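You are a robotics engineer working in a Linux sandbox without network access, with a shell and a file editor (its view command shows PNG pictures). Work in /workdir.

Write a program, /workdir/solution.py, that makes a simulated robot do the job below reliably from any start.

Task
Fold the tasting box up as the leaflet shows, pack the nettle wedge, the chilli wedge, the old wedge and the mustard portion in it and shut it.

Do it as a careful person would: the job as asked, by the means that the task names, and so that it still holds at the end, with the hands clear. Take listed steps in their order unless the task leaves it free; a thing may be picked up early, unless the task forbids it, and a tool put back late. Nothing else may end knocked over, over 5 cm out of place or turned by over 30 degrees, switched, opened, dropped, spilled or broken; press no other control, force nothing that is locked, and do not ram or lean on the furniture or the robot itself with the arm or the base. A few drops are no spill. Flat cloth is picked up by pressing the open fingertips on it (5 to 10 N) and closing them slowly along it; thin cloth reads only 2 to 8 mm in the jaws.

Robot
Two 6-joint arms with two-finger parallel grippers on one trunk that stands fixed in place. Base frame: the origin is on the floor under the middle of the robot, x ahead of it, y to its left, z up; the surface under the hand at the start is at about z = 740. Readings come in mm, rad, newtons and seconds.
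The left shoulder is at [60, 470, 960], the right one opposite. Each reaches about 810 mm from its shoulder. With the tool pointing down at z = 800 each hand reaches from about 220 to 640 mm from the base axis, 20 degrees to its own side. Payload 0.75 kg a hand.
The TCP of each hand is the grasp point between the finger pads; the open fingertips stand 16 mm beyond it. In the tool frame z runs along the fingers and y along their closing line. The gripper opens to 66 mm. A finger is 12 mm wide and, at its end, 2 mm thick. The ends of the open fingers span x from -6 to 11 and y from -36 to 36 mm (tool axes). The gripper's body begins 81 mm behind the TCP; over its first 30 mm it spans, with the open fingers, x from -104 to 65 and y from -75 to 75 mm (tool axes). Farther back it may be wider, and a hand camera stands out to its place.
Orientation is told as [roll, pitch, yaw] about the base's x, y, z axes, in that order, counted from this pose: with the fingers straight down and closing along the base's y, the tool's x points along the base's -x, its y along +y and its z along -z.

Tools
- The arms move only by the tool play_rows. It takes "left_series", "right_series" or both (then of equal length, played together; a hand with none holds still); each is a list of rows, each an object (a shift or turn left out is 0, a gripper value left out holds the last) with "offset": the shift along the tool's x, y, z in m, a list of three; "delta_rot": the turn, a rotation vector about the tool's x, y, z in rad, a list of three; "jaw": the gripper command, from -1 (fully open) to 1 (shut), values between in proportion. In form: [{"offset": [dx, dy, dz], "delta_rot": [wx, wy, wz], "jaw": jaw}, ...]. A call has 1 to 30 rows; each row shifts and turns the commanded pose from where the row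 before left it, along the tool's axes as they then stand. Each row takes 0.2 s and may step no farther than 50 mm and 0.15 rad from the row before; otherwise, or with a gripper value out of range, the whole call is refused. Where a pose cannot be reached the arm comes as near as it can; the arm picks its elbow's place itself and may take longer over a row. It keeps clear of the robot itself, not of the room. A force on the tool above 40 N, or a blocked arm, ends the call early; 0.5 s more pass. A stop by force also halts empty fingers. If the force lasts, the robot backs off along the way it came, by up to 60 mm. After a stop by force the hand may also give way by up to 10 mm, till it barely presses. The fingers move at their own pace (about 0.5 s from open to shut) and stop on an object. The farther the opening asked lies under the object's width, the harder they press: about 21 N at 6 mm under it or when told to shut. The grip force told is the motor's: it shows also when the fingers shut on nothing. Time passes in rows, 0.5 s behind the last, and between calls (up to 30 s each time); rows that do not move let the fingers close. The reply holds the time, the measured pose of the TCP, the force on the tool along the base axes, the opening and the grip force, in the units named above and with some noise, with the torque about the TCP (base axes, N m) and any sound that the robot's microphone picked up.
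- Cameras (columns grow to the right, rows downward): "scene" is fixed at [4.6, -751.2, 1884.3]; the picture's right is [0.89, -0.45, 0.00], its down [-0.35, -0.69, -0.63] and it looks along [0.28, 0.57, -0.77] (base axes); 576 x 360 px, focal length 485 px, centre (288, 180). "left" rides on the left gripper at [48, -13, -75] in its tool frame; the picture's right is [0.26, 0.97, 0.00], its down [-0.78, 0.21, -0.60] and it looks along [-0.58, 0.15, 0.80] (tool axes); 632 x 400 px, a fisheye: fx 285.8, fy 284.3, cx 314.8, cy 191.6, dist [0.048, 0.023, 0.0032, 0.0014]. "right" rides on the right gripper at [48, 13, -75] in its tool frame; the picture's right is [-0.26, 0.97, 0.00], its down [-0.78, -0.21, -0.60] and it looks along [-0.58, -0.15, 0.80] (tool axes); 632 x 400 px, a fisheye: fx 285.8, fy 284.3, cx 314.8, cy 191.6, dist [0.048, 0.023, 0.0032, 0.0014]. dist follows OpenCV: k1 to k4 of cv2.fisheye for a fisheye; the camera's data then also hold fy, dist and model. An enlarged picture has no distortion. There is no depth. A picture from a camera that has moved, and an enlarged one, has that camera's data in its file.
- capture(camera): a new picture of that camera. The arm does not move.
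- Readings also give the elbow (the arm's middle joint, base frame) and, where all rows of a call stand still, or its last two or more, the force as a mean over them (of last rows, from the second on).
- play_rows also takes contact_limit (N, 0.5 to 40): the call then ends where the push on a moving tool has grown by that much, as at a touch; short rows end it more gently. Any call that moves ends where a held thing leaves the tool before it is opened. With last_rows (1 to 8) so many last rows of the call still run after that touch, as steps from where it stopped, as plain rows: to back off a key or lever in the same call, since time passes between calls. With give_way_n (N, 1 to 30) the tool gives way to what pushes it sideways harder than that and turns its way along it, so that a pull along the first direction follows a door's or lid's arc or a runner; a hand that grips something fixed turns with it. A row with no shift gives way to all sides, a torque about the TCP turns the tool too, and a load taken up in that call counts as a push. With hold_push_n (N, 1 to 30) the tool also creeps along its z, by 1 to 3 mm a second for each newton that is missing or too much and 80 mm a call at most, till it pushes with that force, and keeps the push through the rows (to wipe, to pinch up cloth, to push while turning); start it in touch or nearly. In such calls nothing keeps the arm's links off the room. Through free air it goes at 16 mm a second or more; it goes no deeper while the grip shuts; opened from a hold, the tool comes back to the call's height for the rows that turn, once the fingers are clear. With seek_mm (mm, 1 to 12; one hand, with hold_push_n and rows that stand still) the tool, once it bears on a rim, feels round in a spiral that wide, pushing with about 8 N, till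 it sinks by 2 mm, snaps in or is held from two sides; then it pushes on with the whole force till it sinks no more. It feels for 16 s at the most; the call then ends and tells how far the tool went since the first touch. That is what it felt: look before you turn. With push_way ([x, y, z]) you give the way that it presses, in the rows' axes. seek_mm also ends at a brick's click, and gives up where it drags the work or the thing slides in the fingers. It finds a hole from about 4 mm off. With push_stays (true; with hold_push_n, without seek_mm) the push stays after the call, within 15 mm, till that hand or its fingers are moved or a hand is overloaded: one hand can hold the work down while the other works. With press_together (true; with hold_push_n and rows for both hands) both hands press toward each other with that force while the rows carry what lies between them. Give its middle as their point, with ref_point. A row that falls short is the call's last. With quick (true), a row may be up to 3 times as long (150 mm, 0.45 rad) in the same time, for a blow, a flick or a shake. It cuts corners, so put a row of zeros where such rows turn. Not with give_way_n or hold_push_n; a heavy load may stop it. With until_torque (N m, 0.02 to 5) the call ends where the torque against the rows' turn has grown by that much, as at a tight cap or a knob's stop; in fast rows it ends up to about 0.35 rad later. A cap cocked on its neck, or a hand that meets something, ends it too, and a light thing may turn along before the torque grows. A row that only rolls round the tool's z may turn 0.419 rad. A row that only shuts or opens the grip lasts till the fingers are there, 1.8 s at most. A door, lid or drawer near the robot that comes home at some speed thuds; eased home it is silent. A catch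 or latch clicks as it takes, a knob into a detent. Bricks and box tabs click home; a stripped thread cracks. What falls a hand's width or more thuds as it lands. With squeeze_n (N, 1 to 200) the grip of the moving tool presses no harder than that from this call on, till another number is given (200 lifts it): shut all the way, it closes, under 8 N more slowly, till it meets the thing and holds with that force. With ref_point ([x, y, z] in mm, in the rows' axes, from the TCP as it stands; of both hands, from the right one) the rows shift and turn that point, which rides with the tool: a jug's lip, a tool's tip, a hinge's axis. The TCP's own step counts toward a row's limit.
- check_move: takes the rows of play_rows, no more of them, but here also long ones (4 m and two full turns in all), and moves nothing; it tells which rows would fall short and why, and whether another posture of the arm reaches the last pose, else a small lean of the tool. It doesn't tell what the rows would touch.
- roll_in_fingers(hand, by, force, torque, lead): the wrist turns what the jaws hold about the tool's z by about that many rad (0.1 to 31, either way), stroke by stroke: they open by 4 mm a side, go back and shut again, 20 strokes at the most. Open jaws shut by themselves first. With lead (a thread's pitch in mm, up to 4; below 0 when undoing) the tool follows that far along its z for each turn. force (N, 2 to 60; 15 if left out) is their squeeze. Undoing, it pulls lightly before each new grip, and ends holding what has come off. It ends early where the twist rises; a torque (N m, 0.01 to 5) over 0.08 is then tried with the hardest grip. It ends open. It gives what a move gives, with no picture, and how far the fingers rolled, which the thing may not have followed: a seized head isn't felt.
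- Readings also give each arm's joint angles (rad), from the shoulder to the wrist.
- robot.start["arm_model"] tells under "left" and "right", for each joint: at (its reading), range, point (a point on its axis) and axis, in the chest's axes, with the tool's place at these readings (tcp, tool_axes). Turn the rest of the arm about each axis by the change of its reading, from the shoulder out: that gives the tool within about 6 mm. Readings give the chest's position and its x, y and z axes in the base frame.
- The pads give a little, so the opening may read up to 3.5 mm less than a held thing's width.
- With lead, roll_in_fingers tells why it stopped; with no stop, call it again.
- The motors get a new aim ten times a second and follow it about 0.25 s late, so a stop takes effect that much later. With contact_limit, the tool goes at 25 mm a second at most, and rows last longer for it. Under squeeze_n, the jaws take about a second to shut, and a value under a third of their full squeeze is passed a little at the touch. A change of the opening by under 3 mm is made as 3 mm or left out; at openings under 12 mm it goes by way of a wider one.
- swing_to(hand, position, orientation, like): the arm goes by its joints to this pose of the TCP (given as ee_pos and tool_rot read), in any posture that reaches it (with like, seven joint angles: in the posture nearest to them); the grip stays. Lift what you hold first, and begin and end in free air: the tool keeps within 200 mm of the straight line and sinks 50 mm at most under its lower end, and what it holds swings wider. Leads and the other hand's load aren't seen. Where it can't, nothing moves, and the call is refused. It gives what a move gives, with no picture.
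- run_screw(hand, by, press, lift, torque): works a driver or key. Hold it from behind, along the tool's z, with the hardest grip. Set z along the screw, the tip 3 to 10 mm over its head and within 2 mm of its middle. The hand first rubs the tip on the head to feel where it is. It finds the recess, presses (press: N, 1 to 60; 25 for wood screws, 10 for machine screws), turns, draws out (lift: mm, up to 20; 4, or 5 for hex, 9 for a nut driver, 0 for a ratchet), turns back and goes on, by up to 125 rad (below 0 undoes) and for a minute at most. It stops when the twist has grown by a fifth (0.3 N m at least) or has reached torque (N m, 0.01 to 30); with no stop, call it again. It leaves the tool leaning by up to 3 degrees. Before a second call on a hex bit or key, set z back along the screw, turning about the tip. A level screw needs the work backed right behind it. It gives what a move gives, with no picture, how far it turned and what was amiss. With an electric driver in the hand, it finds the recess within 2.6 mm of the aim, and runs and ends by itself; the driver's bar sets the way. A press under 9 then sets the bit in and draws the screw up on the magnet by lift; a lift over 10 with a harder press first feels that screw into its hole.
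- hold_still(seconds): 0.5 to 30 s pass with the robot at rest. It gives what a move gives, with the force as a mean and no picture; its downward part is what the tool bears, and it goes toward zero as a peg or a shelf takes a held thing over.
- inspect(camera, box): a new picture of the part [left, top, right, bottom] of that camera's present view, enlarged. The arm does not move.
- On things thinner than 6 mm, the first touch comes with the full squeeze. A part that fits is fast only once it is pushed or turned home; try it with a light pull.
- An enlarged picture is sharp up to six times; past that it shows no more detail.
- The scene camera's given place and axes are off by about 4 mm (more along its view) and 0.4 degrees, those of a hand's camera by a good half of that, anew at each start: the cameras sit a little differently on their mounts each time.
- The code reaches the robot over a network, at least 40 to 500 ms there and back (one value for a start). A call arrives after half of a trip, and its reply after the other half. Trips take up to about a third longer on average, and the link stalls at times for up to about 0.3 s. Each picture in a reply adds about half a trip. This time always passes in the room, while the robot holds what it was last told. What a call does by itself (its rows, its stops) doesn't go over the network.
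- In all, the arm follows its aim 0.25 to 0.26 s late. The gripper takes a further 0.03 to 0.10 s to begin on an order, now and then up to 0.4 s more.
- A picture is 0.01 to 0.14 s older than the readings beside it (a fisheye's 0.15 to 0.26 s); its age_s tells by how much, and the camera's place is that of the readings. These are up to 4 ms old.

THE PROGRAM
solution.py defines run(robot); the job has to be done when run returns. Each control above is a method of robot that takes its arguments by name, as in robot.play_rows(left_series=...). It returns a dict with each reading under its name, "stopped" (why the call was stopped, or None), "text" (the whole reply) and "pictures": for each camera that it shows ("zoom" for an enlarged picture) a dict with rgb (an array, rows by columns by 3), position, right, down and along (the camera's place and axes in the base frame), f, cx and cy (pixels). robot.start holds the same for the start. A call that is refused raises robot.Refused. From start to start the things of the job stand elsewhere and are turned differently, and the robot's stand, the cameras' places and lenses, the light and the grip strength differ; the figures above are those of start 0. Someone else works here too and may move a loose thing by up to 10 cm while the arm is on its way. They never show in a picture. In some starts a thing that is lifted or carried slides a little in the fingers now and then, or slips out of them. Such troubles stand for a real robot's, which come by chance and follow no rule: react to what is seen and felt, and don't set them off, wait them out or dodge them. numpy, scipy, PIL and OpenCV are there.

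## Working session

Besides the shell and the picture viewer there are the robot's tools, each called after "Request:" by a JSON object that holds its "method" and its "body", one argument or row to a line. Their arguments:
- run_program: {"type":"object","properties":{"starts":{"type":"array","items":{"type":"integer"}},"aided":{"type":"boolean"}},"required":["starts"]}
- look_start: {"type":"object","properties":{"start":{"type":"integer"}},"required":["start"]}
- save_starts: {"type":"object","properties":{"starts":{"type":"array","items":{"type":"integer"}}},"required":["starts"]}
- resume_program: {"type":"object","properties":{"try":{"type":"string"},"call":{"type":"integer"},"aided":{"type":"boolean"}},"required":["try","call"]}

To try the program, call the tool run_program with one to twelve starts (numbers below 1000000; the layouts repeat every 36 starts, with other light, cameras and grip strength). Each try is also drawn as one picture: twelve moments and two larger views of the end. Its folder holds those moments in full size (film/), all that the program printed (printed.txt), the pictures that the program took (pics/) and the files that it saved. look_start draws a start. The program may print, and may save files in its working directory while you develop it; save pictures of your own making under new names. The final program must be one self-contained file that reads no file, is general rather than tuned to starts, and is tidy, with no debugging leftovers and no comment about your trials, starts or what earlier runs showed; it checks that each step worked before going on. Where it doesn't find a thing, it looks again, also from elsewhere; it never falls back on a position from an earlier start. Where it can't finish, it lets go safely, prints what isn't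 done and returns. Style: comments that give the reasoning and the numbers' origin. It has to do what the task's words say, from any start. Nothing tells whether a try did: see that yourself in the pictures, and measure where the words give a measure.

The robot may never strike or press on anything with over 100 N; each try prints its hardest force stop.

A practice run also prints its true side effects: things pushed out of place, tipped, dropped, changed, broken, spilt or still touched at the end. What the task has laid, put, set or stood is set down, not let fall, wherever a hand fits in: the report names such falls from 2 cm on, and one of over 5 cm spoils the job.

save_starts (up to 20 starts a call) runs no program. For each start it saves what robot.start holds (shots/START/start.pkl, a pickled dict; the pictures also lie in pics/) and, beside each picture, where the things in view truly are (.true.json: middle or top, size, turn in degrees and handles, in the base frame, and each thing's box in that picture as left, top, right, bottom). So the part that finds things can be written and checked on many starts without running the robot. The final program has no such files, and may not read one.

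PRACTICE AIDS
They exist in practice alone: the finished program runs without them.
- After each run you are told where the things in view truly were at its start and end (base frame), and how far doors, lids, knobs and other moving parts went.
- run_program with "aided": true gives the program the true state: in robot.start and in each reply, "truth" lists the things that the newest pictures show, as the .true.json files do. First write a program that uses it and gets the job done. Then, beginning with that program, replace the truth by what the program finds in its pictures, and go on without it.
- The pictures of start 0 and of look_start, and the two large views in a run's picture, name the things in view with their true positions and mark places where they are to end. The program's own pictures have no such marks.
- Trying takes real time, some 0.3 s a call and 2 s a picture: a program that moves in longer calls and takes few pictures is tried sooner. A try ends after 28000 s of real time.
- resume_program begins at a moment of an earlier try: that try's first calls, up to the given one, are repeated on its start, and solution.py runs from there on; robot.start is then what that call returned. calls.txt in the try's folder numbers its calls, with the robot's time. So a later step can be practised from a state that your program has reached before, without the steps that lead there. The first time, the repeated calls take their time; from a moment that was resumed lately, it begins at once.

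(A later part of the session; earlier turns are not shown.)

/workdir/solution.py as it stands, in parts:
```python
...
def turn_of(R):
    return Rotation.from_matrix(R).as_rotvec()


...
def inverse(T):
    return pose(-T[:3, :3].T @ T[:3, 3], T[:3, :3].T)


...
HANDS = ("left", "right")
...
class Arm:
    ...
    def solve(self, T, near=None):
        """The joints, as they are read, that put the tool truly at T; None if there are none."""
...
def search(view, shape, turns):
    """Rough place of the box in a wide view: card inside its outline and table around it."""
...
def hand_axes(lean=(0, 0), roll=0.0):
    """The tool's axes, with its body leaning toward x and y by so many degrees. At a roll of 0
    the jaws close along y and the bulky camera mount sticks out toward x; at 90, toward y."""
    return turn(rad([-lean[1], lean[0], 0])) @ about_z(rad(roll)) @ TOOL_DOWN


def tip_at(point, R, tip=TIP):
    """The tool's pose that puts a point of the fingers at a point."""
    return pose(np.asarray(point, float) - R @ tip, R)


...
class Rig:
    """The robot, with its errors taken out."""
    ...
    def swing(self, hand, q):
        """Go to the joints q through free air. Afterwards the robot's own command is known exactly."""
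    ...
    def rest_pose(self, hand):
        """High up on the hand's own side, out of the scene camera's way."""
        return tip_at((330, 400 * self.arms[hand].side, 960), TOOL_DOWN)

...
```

View /tmp/m137.png

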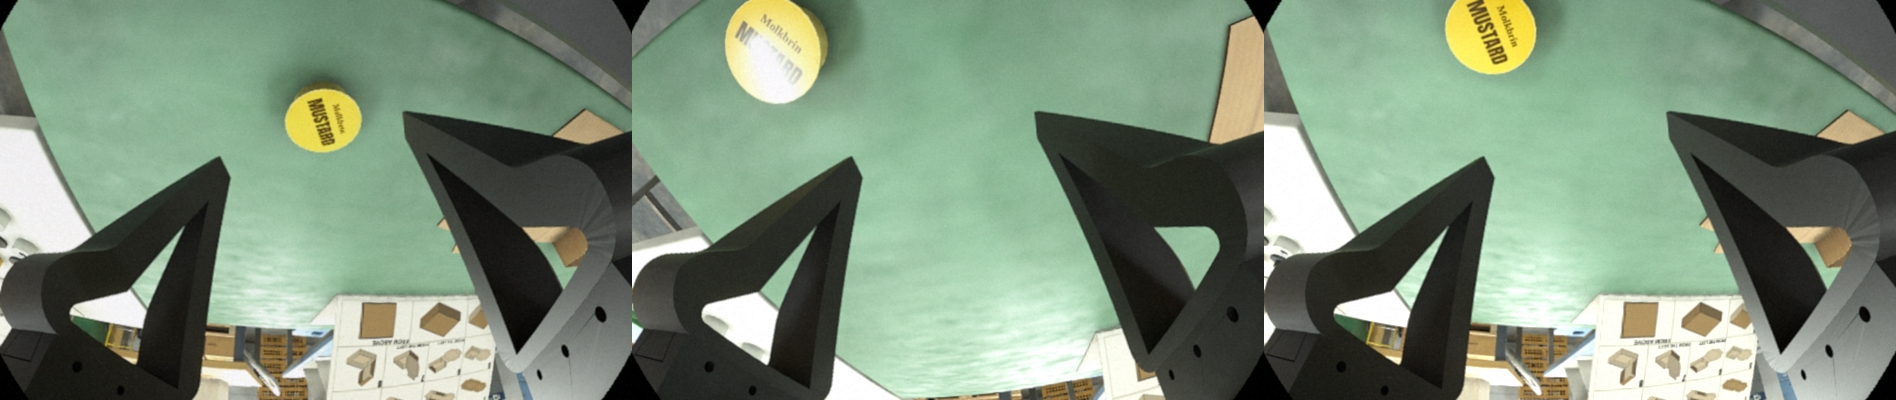

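```bash
cd /workdir; grep -ln check_move dev/exp/*.py; sed -n 1,30p dev/src/90_dev.py; cat dev/packsim.py
```

```text
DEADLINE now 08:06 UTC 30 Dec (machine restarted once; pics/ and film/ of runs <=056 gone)
Run 056: colour thresholds fail on starts 8, 14 (need adaptive). Straddle FAILS on 13 and 10 (fragile) -> try direct lift w/ holder and N~14. ck: 056_start13 call 74 ck_drag, 056_start10 call 82 ck_drag. dev/alltruth.pkl = truth of all 36 layouts.
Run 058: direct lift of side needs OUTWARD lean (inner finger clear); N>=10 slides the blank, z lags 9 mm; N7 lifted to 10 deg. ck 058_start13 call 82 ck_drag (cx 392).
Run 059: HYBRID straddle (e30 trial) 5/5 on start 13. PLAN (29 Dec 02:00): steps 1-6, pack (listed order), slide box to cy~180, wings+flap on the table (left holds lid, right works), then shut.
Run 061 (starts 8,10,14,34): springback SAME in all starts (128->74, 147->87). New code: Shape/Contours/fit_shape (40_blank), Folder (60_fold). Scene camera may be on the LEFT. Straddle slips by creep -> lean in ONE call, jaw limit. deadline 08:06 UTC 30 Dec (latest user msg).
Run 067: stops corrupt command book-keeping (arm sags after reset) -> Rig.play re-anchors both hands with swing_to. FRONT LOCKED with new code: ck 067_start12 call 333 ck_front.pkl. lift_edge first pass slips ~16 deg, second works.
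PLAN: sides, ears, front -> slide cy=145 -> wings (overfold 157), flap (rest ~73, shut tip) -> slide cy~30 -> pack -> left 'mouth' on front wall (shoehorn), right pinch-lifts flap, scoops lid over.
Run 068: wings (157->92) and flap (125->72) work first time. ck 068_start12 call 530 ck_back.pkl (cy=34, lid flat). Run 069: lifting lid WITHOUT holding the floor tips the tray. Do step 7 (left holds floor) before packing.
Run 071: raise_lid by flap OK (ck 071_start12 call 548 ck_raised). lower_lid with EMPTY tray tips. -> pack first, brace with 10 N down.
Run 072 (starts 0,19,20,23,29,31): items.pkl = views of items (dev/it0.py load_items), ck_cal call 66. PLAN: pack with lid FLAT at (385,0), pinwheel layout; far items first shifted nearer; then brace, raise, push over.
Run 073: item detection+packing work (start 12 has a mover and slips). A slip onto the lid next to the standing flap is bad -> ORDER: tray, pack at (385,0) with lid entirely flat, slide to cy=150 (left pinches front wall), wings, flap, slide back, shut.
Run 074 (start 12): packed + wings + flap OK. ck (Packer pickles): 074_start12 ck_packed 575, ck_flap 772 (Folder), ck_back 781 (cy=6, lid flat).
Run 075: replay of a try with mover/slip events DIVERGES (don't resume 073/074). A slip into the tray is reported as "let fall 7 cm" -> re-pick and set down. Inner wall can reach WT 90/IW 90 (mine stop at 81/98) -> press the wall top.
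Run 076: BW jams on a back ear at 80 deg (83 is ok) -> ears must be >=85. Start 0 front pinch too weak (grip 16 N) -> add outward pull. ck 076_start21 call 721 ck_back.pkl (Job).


# ======================= DEV ONLY =======================
import pickle, json, os
np.set_printoptions(precision=1, suppress=True, linewidth=220)
class Tap:
    def __init__(s, robot): s._r = robot; s.n = 0; s.last = robot.start; s.start = robot.start; s.Refused = robot.Refused; s.truth = {}; s.log = []; s.verbose = False
    def __getattr__(s, name):
        f = getattr(s._r, name)
        def call(**k):
            s.n += 1
            r = f(**k)
            if 'left_ee_pos' in r: s.last = r
            for t in r.get('truth') or []: s.truth[t['name'].replace('tasting box ', '')] = dict(t, n=s.n)
            snd = [l for l in r['text'].split('\n') if 'sound' in l.lower() or 'heard' in l.lower() or 'click' in l.lower()]
            if snd or r['stopped']: print('   call', s.n, name, snd, r['stopped'])
            if 'out of reach' in r['text']: print('   call', s.n, [l for l in r['text'].split('\n') if 'truth' not in l and 'joint' not in l][:12], {a: b for a, b in k.items()} if s.verbose else '')
            return r
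        return call
def checkpoint(obj, name, **extra):
    rig = getattr(obj, 'rig', obj); tap = rig.robot; rig.robot = None
    import sys, types; m = types.ModuleType(__name__); m.__dict__.update(globals()); sys.modules[__name__] = m
    pk = getattr(obj, 'packer', None); keep = pk and pk.views
    if pk: pk.views = []
    pickle.dump((obj, tap.n, extra), open(f'ck_{name}.pkl', 'wb')); rig.robot = tap
    if pk: pk.views = keep
    print(f'CHECKPOINT {name} call {tap.n}')
def restore(robot, path):
    class U(pickle.Unpickler):
        def find_class(s, m, n): return globals()[n] if n in globals() and 'numpy' not in m else super().find_class(m, n)
"""Kinematic check of the packing planner under random slips."""
exec(open('/workdir/dev/load.py').read())
import time
log = lambda *a: None
st_ = pickle.load(open('/workdir/shots/0/start.pkl', 'rb'))
class Rb: start = st_; Refused = Exception
rig = Rig(Rb)
ANG = {'far side': 90, 'near side': 90, 'far back ear': 92, 'near back ear': 92, 'front': 89.5, **LOCKED}
class Sim(Packer):
    def locate(s, name): return s.places[name]
    def bare(s, *a): return True
    def carry(s, name, grip, opening, goal, route):
        place = s.places[name]; hold = inverse(flat(*place)) @ grip; s.events.append('c' + name[0])
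        inbox = np.abs(s.folder.shape.local(goal)[:2]).max() < 90
        if s.slips > 0 and inbox and rng.random() < 0.5:
            ts = [T @ inverse(hold) for T in route[:-1]]
            ts = [T for T in ts if s.folder.shape.local(vec(T[0, 3], T[1, 3], 0))[1] > -130]
            for _ in range(20):
                T = ts[rng.integers(len(ts))]
                p = vec(T[0, 3], T[1, 3], np.arctan2(T[1, 0], T[0, 0])) + rng.normal(0, 1, 3) * (4, 4, 0.12)
                if clearance(footprint(name, p), outlines(s.folder.shape, True) + s.others(name)) > 0:
                    s.slips -= 1; s.places[name] = p; s.events.append(f"slip{np.round(s.folder.shape.local(p) * (1, 1, 57.3)).astype(int).tolist()}"); return False
        s.places[name] = goal + rng.normal(0, 1, 3) * (1.5, 1.5, 0.03); return True
for m in ('travel', 'go', 'settle'): setattr(rig, m, lambda *a, **k: None)
dev_item = lambda *a: ''
_shove = Packer.shove
def shove(s, name, *a):
    s.events.append('SHOVE' + name[0]); old = s.places[name]; r = _shove(s, name, *a); new = s.places[name]
    for f in np.linspace(0, 1, 16)[1:]:
        p = old + f * (new - old)
        if clearance(footprint(name, p), outlines(s.folder.shape, True) + s.others(name)) < -2: s.events.append('bump'); break
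        s.places[name] = p
    else: return r
    s.places[name] = old + (f - 1 / 15) * (new - old); return r
Sim.shove = shove
if __name__ == '__main__':
    ok = 0; a, b = int(sys.argv[1]), int(sys.argv[2])
    for seed in range(a, b):
        rng = np.random.default_rng(seed); t0 = time.time()
        f = Folder(rig, Shape(PACK_PLACE + rng.normal(0, 1, 3) * (4, 4, 0.015), ANG)); f.see = lambda: None
        pk = Sim(f); pk.events = []; pk.slips = 1 + seed % 2
        pk.places = {n: vec(500, 700 + 100 * i, 0) for i, n in enumerate(PORTIONS)}
        try:
            for n in PORTIONS:
                pk.places[n] = f.shape.on_table((0, -190, ENTRIES[n])); pk.pack(n)
            ok += 1
            if any('bump' in e for e in pk.events) or len(pk.events) > 10 or any(e.startswith('slip') and pk.events[i - 1] not in pk.events[i:] for i, e in enumerate(pk.events)): print(seed, 'ok', *pk.events, f'{time.time() - t0:.0f}s')
        except Trouble as why: print(seed, 'FAIL', why, *pk.events, f'{time.time() - t0:.0f}s')
    print('ok', ok, 'of', b - a)
```

```bash
cd /workdir; cat > dev/exp/e71.py <<'E'
Rig.watch = False
def run(robot):
    rig = Rig(robot)
    for hand in HANDS: rig.swing(hand, rig.arms[hand].solve(rig.rest_pose(hand)))
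    arm = rig.arms['right']; first = True; res = []
    def ask(Ts):
        rows = []; last = arm.command
        for T in Ts:
            s = inverse(last) @ T; last = T
            rows.append({'offset': (s[:3, 3] / 1000).tolist(), 'delta_rot': turn_of(s[:3, :3]).tolist()})
        return robot.check_move(right_series=rows)
    for y in (-470, -400, -300):
        for z, lean in ((747, 0), (850, 0), (850, -12), (920, 0)):
            for roll in (0, 60, 120):
                xs = list(range(300, 89, -10))
                Ts = [tip_at((x, y, z), hand_axes((lean, 0), roll)) for x in xs]
                try: r = ask(Ts)
                except robot.Refused as e: print('refused', e); continue
                if first: print({k: v for k, v in r.items() if k != 'pictures'}); first = False
                m = re.search(r'row (\d+)[^\n]{0,90}', r['text'])
                print(y, z, lean, roll, xs[int(m.group(1)) - 1] if m else None, m.group(0) if m else r['text'][:80], 'solve', next((x for x, T in zip(xs, Ts) if arm.solve(T) is None), None))
E
cp solution.py /tmp/solution_final_122.py; cat dev/src/*.py dev/exp/e71.py > solution.py; python3 -m py_compile solution.py
```

```text
(no output)
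```

Request:
{"method": "run_program", "body": {
  "starts": [137]
}}

```text
start 137: the program ran to its end; ended at 18 s after 38 calls; force stops 0; side effects: none; picture: runs/123_start137/film.png
truly, at the start (base frame, mm): tasting box middle [384.0, 142.0, 741.0], turned -169.0 degrees; nettle wedge middle [661.0, 315.0, 752.0], turned 61.0 degrees; tasting box inside top [384.0, 140.0, 743.0], turned -169.0 degrees; chilli wedge middle [322.0, 460.0, 752.0], turned -44.0 degrees; old wedge middle [563.0, -494.0, 752.0], turned 117.0 degrees; mustard portion middle [290.0, -351.0, 752.0], turned 29.0 degrees; tasting box front wall middle [359.0, 262.0, 741.0], turned to -0.0 degrees (shut 90.0, open 0.0); tasting box wall top middle [353.0, 292.0, 741.0], turned to -0.0 degrees (shut 90.0, open 0.0); tasting box right lid wing middle [327.0, -120.0, 741.0], turned to 0.0 degrees (shut 90.0, open 0.0); tasting box inner wall middle [347.0, 321.0, 741.0], turned to -0.0 degrees (shut 90.0, open 0.0); tasting box right front ear middle [244.0, 238.0, 741.0], turned to -0.0 degrees (shut 90.0, open 0.0); tasting box lid middle [432.0, -95.0, 741.0], turned to 0.0 degrees (shut 90.0, open 0.0); tasting box right side middle [268.0, 118.0, 741.0], turned to 0.0 degrees (shut 90.0, open 0.0); tasting box left front ear middle [475.0, 285.0, 741.0], turned to -0.0 degrees (shut 90.0, open 0.0); tasting box right back ear middle [293.0, -2.0, 741.0], turned to 0.0 degrees (shut 90.0, open 0.0); tasting box left side middle [500.0, 165.0, 741.0], turned to 0.0 degrees (shut 90.0, open 0.0)
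truly, at the end (base frame, mm): tasting box middle [384.0, 142.0, 741.0], turned -169.0 degrees; nettle wedge middle [661.0, 315.0, 752.0], turned 61.0 degrees; tasting box inside top [384.0, 140.0, 743.0], turned -169.0 degrees; chilli wedge middle [322.0, 460.0, 752.0], turned -44.0 degrees; old wedge middle [563.0, -494.0, 752.0], turned 117.0 degrees; mustard portion middle [290.0, -351.0, 752.0], turned 29.0 degrees; tasting box inner wall middle [347.0, 321.0, 741.0], turned to -0.0 degrees (shut 90.0, open 0.0); tasting box wall top middle [353.0, 292.0, 741.0], turned to -0.0 degrees (shut 90.0, open 0.0); tasting box front wall middle [359.0, 262.0, 741.0], turned to -0.0 degrees (shut 90.0, open 0.0); tasting box left front ear middle [475.0, 285.0, 741.0], turned to -0.0 degrees (shut 90.0, open 0.0); tasting box right front ear middle [244.0, 238.0, 741.0], turned to -0.0 degrees (shut 90.0, open 0.0); tasting box lid flap middle [454.0, -206.0, 741.0], turned to 0.0 degrees (shut 90.0, open 0.0); tasting box right lid wing middle [327.0, -120.0, 741.0], turned to 0.0 degrees (shut 90.0, open 0.0); tasting box left side middle [500.0, 165.0, 741.0], turned to 0.0 degrees (shut 90.0, open 0.0); tasting box right side middle [268.0, 118.0, 741.0], turned to 0.0 degrees (shut 90.0, open 0.0); tasting box lid middle [432.0, -95.0, 741.0], turned to 0.0 degrees (shut 90.0, open 0.0)
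truly, parts that move: tasting box front wall turns from 90 (shut) to 0 (open) degrees: -0 at the start, -0 to -0 on the way, -0 at the end; tasting box wall top turns from 90 (shut) to 0 (open) degrees: -0 at the start, -0 to -0 on the way, -0 at the end; tasting box right lid wing turns from 90 (shut) to 0 (open) degrees: 0 at the start, 0 to 0 on the way, 0 at the end; tasting box inner wall turns from 90 (shut) to 0 (open) degrees: -0 at the start, -0 to -0 on the way, -0 at the end; tasting box right front ear turns from 90 (shut) to 0 (open) degrees: -0 at the start, -0 to -0 on the way, -0 at the end; tasting box lid turns from 90 (shut) to 0 (open) degrees: 0 at the start, 0 to 0 on the way, 0 at the end; tasting box right side turns from 90 (shut) to 0 (open) degrees: 0 at the start, 0 to 0 on the way, 0 at the end; tasting box left front ear turns from 90 (shut) to 0 (open) degrees: -0 at the start, -0 to -0 on the way, -0 at the end
0 mm solve None
-470 920 0 120 160 row 15, 16, 17, 18, 19, 20, 21, 22 (row 15: the arm would meet the robot's body; short by 9.0 mm solve None
-400 747 0 0 220 row 9, 10, 11, 12, 13, 14, 15, 16, 17, 18, 19, 20, 21, 22 (row 9: the arm would meet the robot' solve 90
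-400 747 0 60 240 row 7, 8, 9, 10, 11, 12, 13, 14, 15, 16, 17, 18, 19, 20, 21, 22 (row 7: the arm would meet the  solve 90
-400 747 0 120 240 row 7, 8, 9, 10, 11, 12, 13, 14, 15, 16, 17, 18, 19, 20, 21, 22 (row 7: the arm would meet the  solve 90
-400 850 0 0 170 row 14, 15, 16, 17, 18, 19, 20, 21, 22 (row 14: the arm would meet the robot's body; short by 9. solve None
-400 850 0 60 180 row 13, 14, 15, 16, 17, 18, 19, 20, 21, 22 (row 13: the arm would meet the robot's body; short b solve None
-400 850 0 120 200 row 11, 12, 13, 14, 15, 16, 17, 18, 19, 20, 21, 22 (row 11: the arm would meet the robot's body; solve None
-400 850 -12 0 180 row 13, 14, 15, 16, 17, 18, 19, 20, 21, 22 (row 13: the arm would meet the robot's body; short b solve None
-400 850 -12 60 190 row 12, 13, 14, 15, 16, 17, 18, 19, 20, 21, 22 (row 12: the arm would meet the robot's body; sho solve None
-400 850 -12 120 210 row 10, 11, 12, 13, 14, 15, 16, 17, 18, 19, 20, 21, 22 (row 10: the arm would meet the robot's b solve None
-400 920 0 0 130 row 18, 19, 20, 21, 22 (row 18: the arm would meet the robot's body; short by 6.0 mm and 0.0 rad solve None
-400 920 0 60 90 row 22 (row 22: the arm would meet the robot's body; short by 7.0 mm and 0.0 rad; no clear postu solve None
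-400 920 0 120 140 row 17, 18, 19, 20, 21, 22 (row 17: the arm would meet the robot's body; short by 12.0 mm and 0. solve None
-300 747 0 0 220 row 9, 10, 11, 12, 13, 14, 15, 16, 17, 18, 19, 20, 21, 22 (row 9: the arm would meet the robot' solve None
-300 747 0 60 240 row 7, 8, 9, 10, 11, 12, 13, 14, 15, 16, 17, 18, 19, 20, 21, 22 (row 7: the arm would meet the  solve None
-300 747 0 120 240 row 7, 8, 9, 10, 11, 12, 13, 14, 15, 16, 17, 18, 19, 20, 21, 22 (row 7: the arm would meet the  solve None
-300 850 0 0 None every row is in reach solve None
-300 850 0 60 None every row is in reach solve None
-300 850 0 120 None every row is in reach solve None
-300 850 -12 0 None every row is in reach solve None
-300 850 -12 60 None every row is in reach solve None
-300 850 -12 120 None every row is in reach solve None
-300 920 0 0 None every row is in reach solve None
-300 920 0 60 None every row is in reach solve None
-300 920 0 120 None every row is in reach solve None
```

```bash
cd /workdir; cp dev/old/final_122.py solution.py; head -c 1800 runs/123_start137/printed.txt; echo; sed 's/row [0-9, ]*(.*solve/solve/' runs/123_start137/printed.txt | tail -36
```

```text
{'stopped': None, 'text': "right hand would fall short: row 9, 10, 11, 12, 13, 14, 15, 16, 17, 18, 19, 20, 21, 22 (row 9: the arm would meet the robot's body; short by 12.0 mm and 0.0 rad; no clear posture reaches the last pose from here)", 'right hand would fall short': "row 9, 10, 11, 12, 13, 14, 15, 16, 17, 18, 19, 20, 21, 22 (row 9: the arm would meet the robot's body; short by 12.0 mm and 0.0 rad; no clear posture reaches the last pose from here)"}
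-470 747 0 0 220 row 9, 10, 11, 12, 13, 14, 15, 16, 17, 18, 19, 20, 21, 22 (row 9: the arm would meet the robot' solve 130
-470 747 0 60 240 row 7, 8, 9, 10, 11, 12, 13, 14, 15, 16, 17, 18, 19, 20, 21, 22 (row 7: the arm would meet the  solve 130
-470 747 0 120 240 row 7, 8, 9, 10, 11, 12, 13, 14, 15, 16, 17, 18, 19, 20, 21, 22 (row 7: the arm would meet the  solve 140
-470 850 0 0 170 row 14, 15, 16, 17, 18, 19, 20, 21, 22 (row 14: the arm would meet the robot's body; short by 10 solve None
-470 850 0 60 210 row 10, 11, 12, 13, 14, 15, 16, 17, 18, 19, 20, 21, 22 (row 10: the arm would meet the robot's b solve None
-470 850 0 120 210 row 10, 11, 12, 13, 14, 15, 16, 17, 18, 19, 20, 21, 22 (row 10: the arm would meet the robot's b solve None
-470 850 -12 0 200 row 11, 12, 13, 14, 15, 16, 17, 18, 19, 20, 21, 22 (row 11: the arm would meet the robot's body; solve 100
-470 850 -12 60 220 row 9, 10, 11, 12, 13, 14, 15, 16, 17, 18, 19, 20, 21, 22 (row 9: the arm would meet the robot' solve None
-470 850 -12 120 230 row 8, 9, 10, 11, 12, 13, 14, 15, 16, 17, 18, 19, 20, 21, 22 (row 8: the arm would meet the rob solve None
-470 920 0 0 140 row 17, 18, 19, 20, 21, 22 (row 17: the arm would meet the robot's body; short by 4.0 mm and 0.0 solve None
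-470 920 0 60 160 row 15, 16, 17, 18, 19, 20, 21, 22 (row 15: the arm would meet the r
-470 747 0 0 220 solve 130
-470 747 0 60 240 solve 130
-470 747 0 120 240 solve 140
-470 850 0 0 170 solve None
-470 850 0 60 210 solve None
-470 850 0 120 210 solve None
-470 850 -12 0 200 solve 100
-470 850 -12 60 220 solve None
-470 850 -12 120 230 solve None
-470 920 0 0 140 solve None
-470 920 0 60 160 solve None
-470 920 0 120 160 solve None
-400 747 0 0 220 solve 90
-400 747 0 60 240 solve 90
-400 747 0 120 240 solve 90
-400 850 0 0 170 solve None
-400 850 0 60 180 solve None
-400 850 0 120 200 solve None
-400 850 -12 0 180 solve None
-400 850 -12 60 190 solve None
-400 850 -12 120 210 solve None
-400 920 0 0 130 solve None
-400 920 0 60 90 solve None
-400 920 0 120 140 solve None
-300 747 0 0 220 solve None
-300 747 0 60 240 solve None
-300 747 0 120 240 solve None
-300 850 0 0 None every row is in reach solve None
-300 850 0 60 None every row is in reach solve None
-300 850 0 120 None every row is in reach solve None
-300 850 -12 0 None every row is in reach solve None
-300 850 -12 60 None every row is in reach solve None
-300 850 -12 120 None every row is in reach solve None
-300 920 0 0 None every row is in reach solve None
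-300 920 0 60 None every row is in reach solve None
-300 920 0 120 None every row is in reach solve None
```

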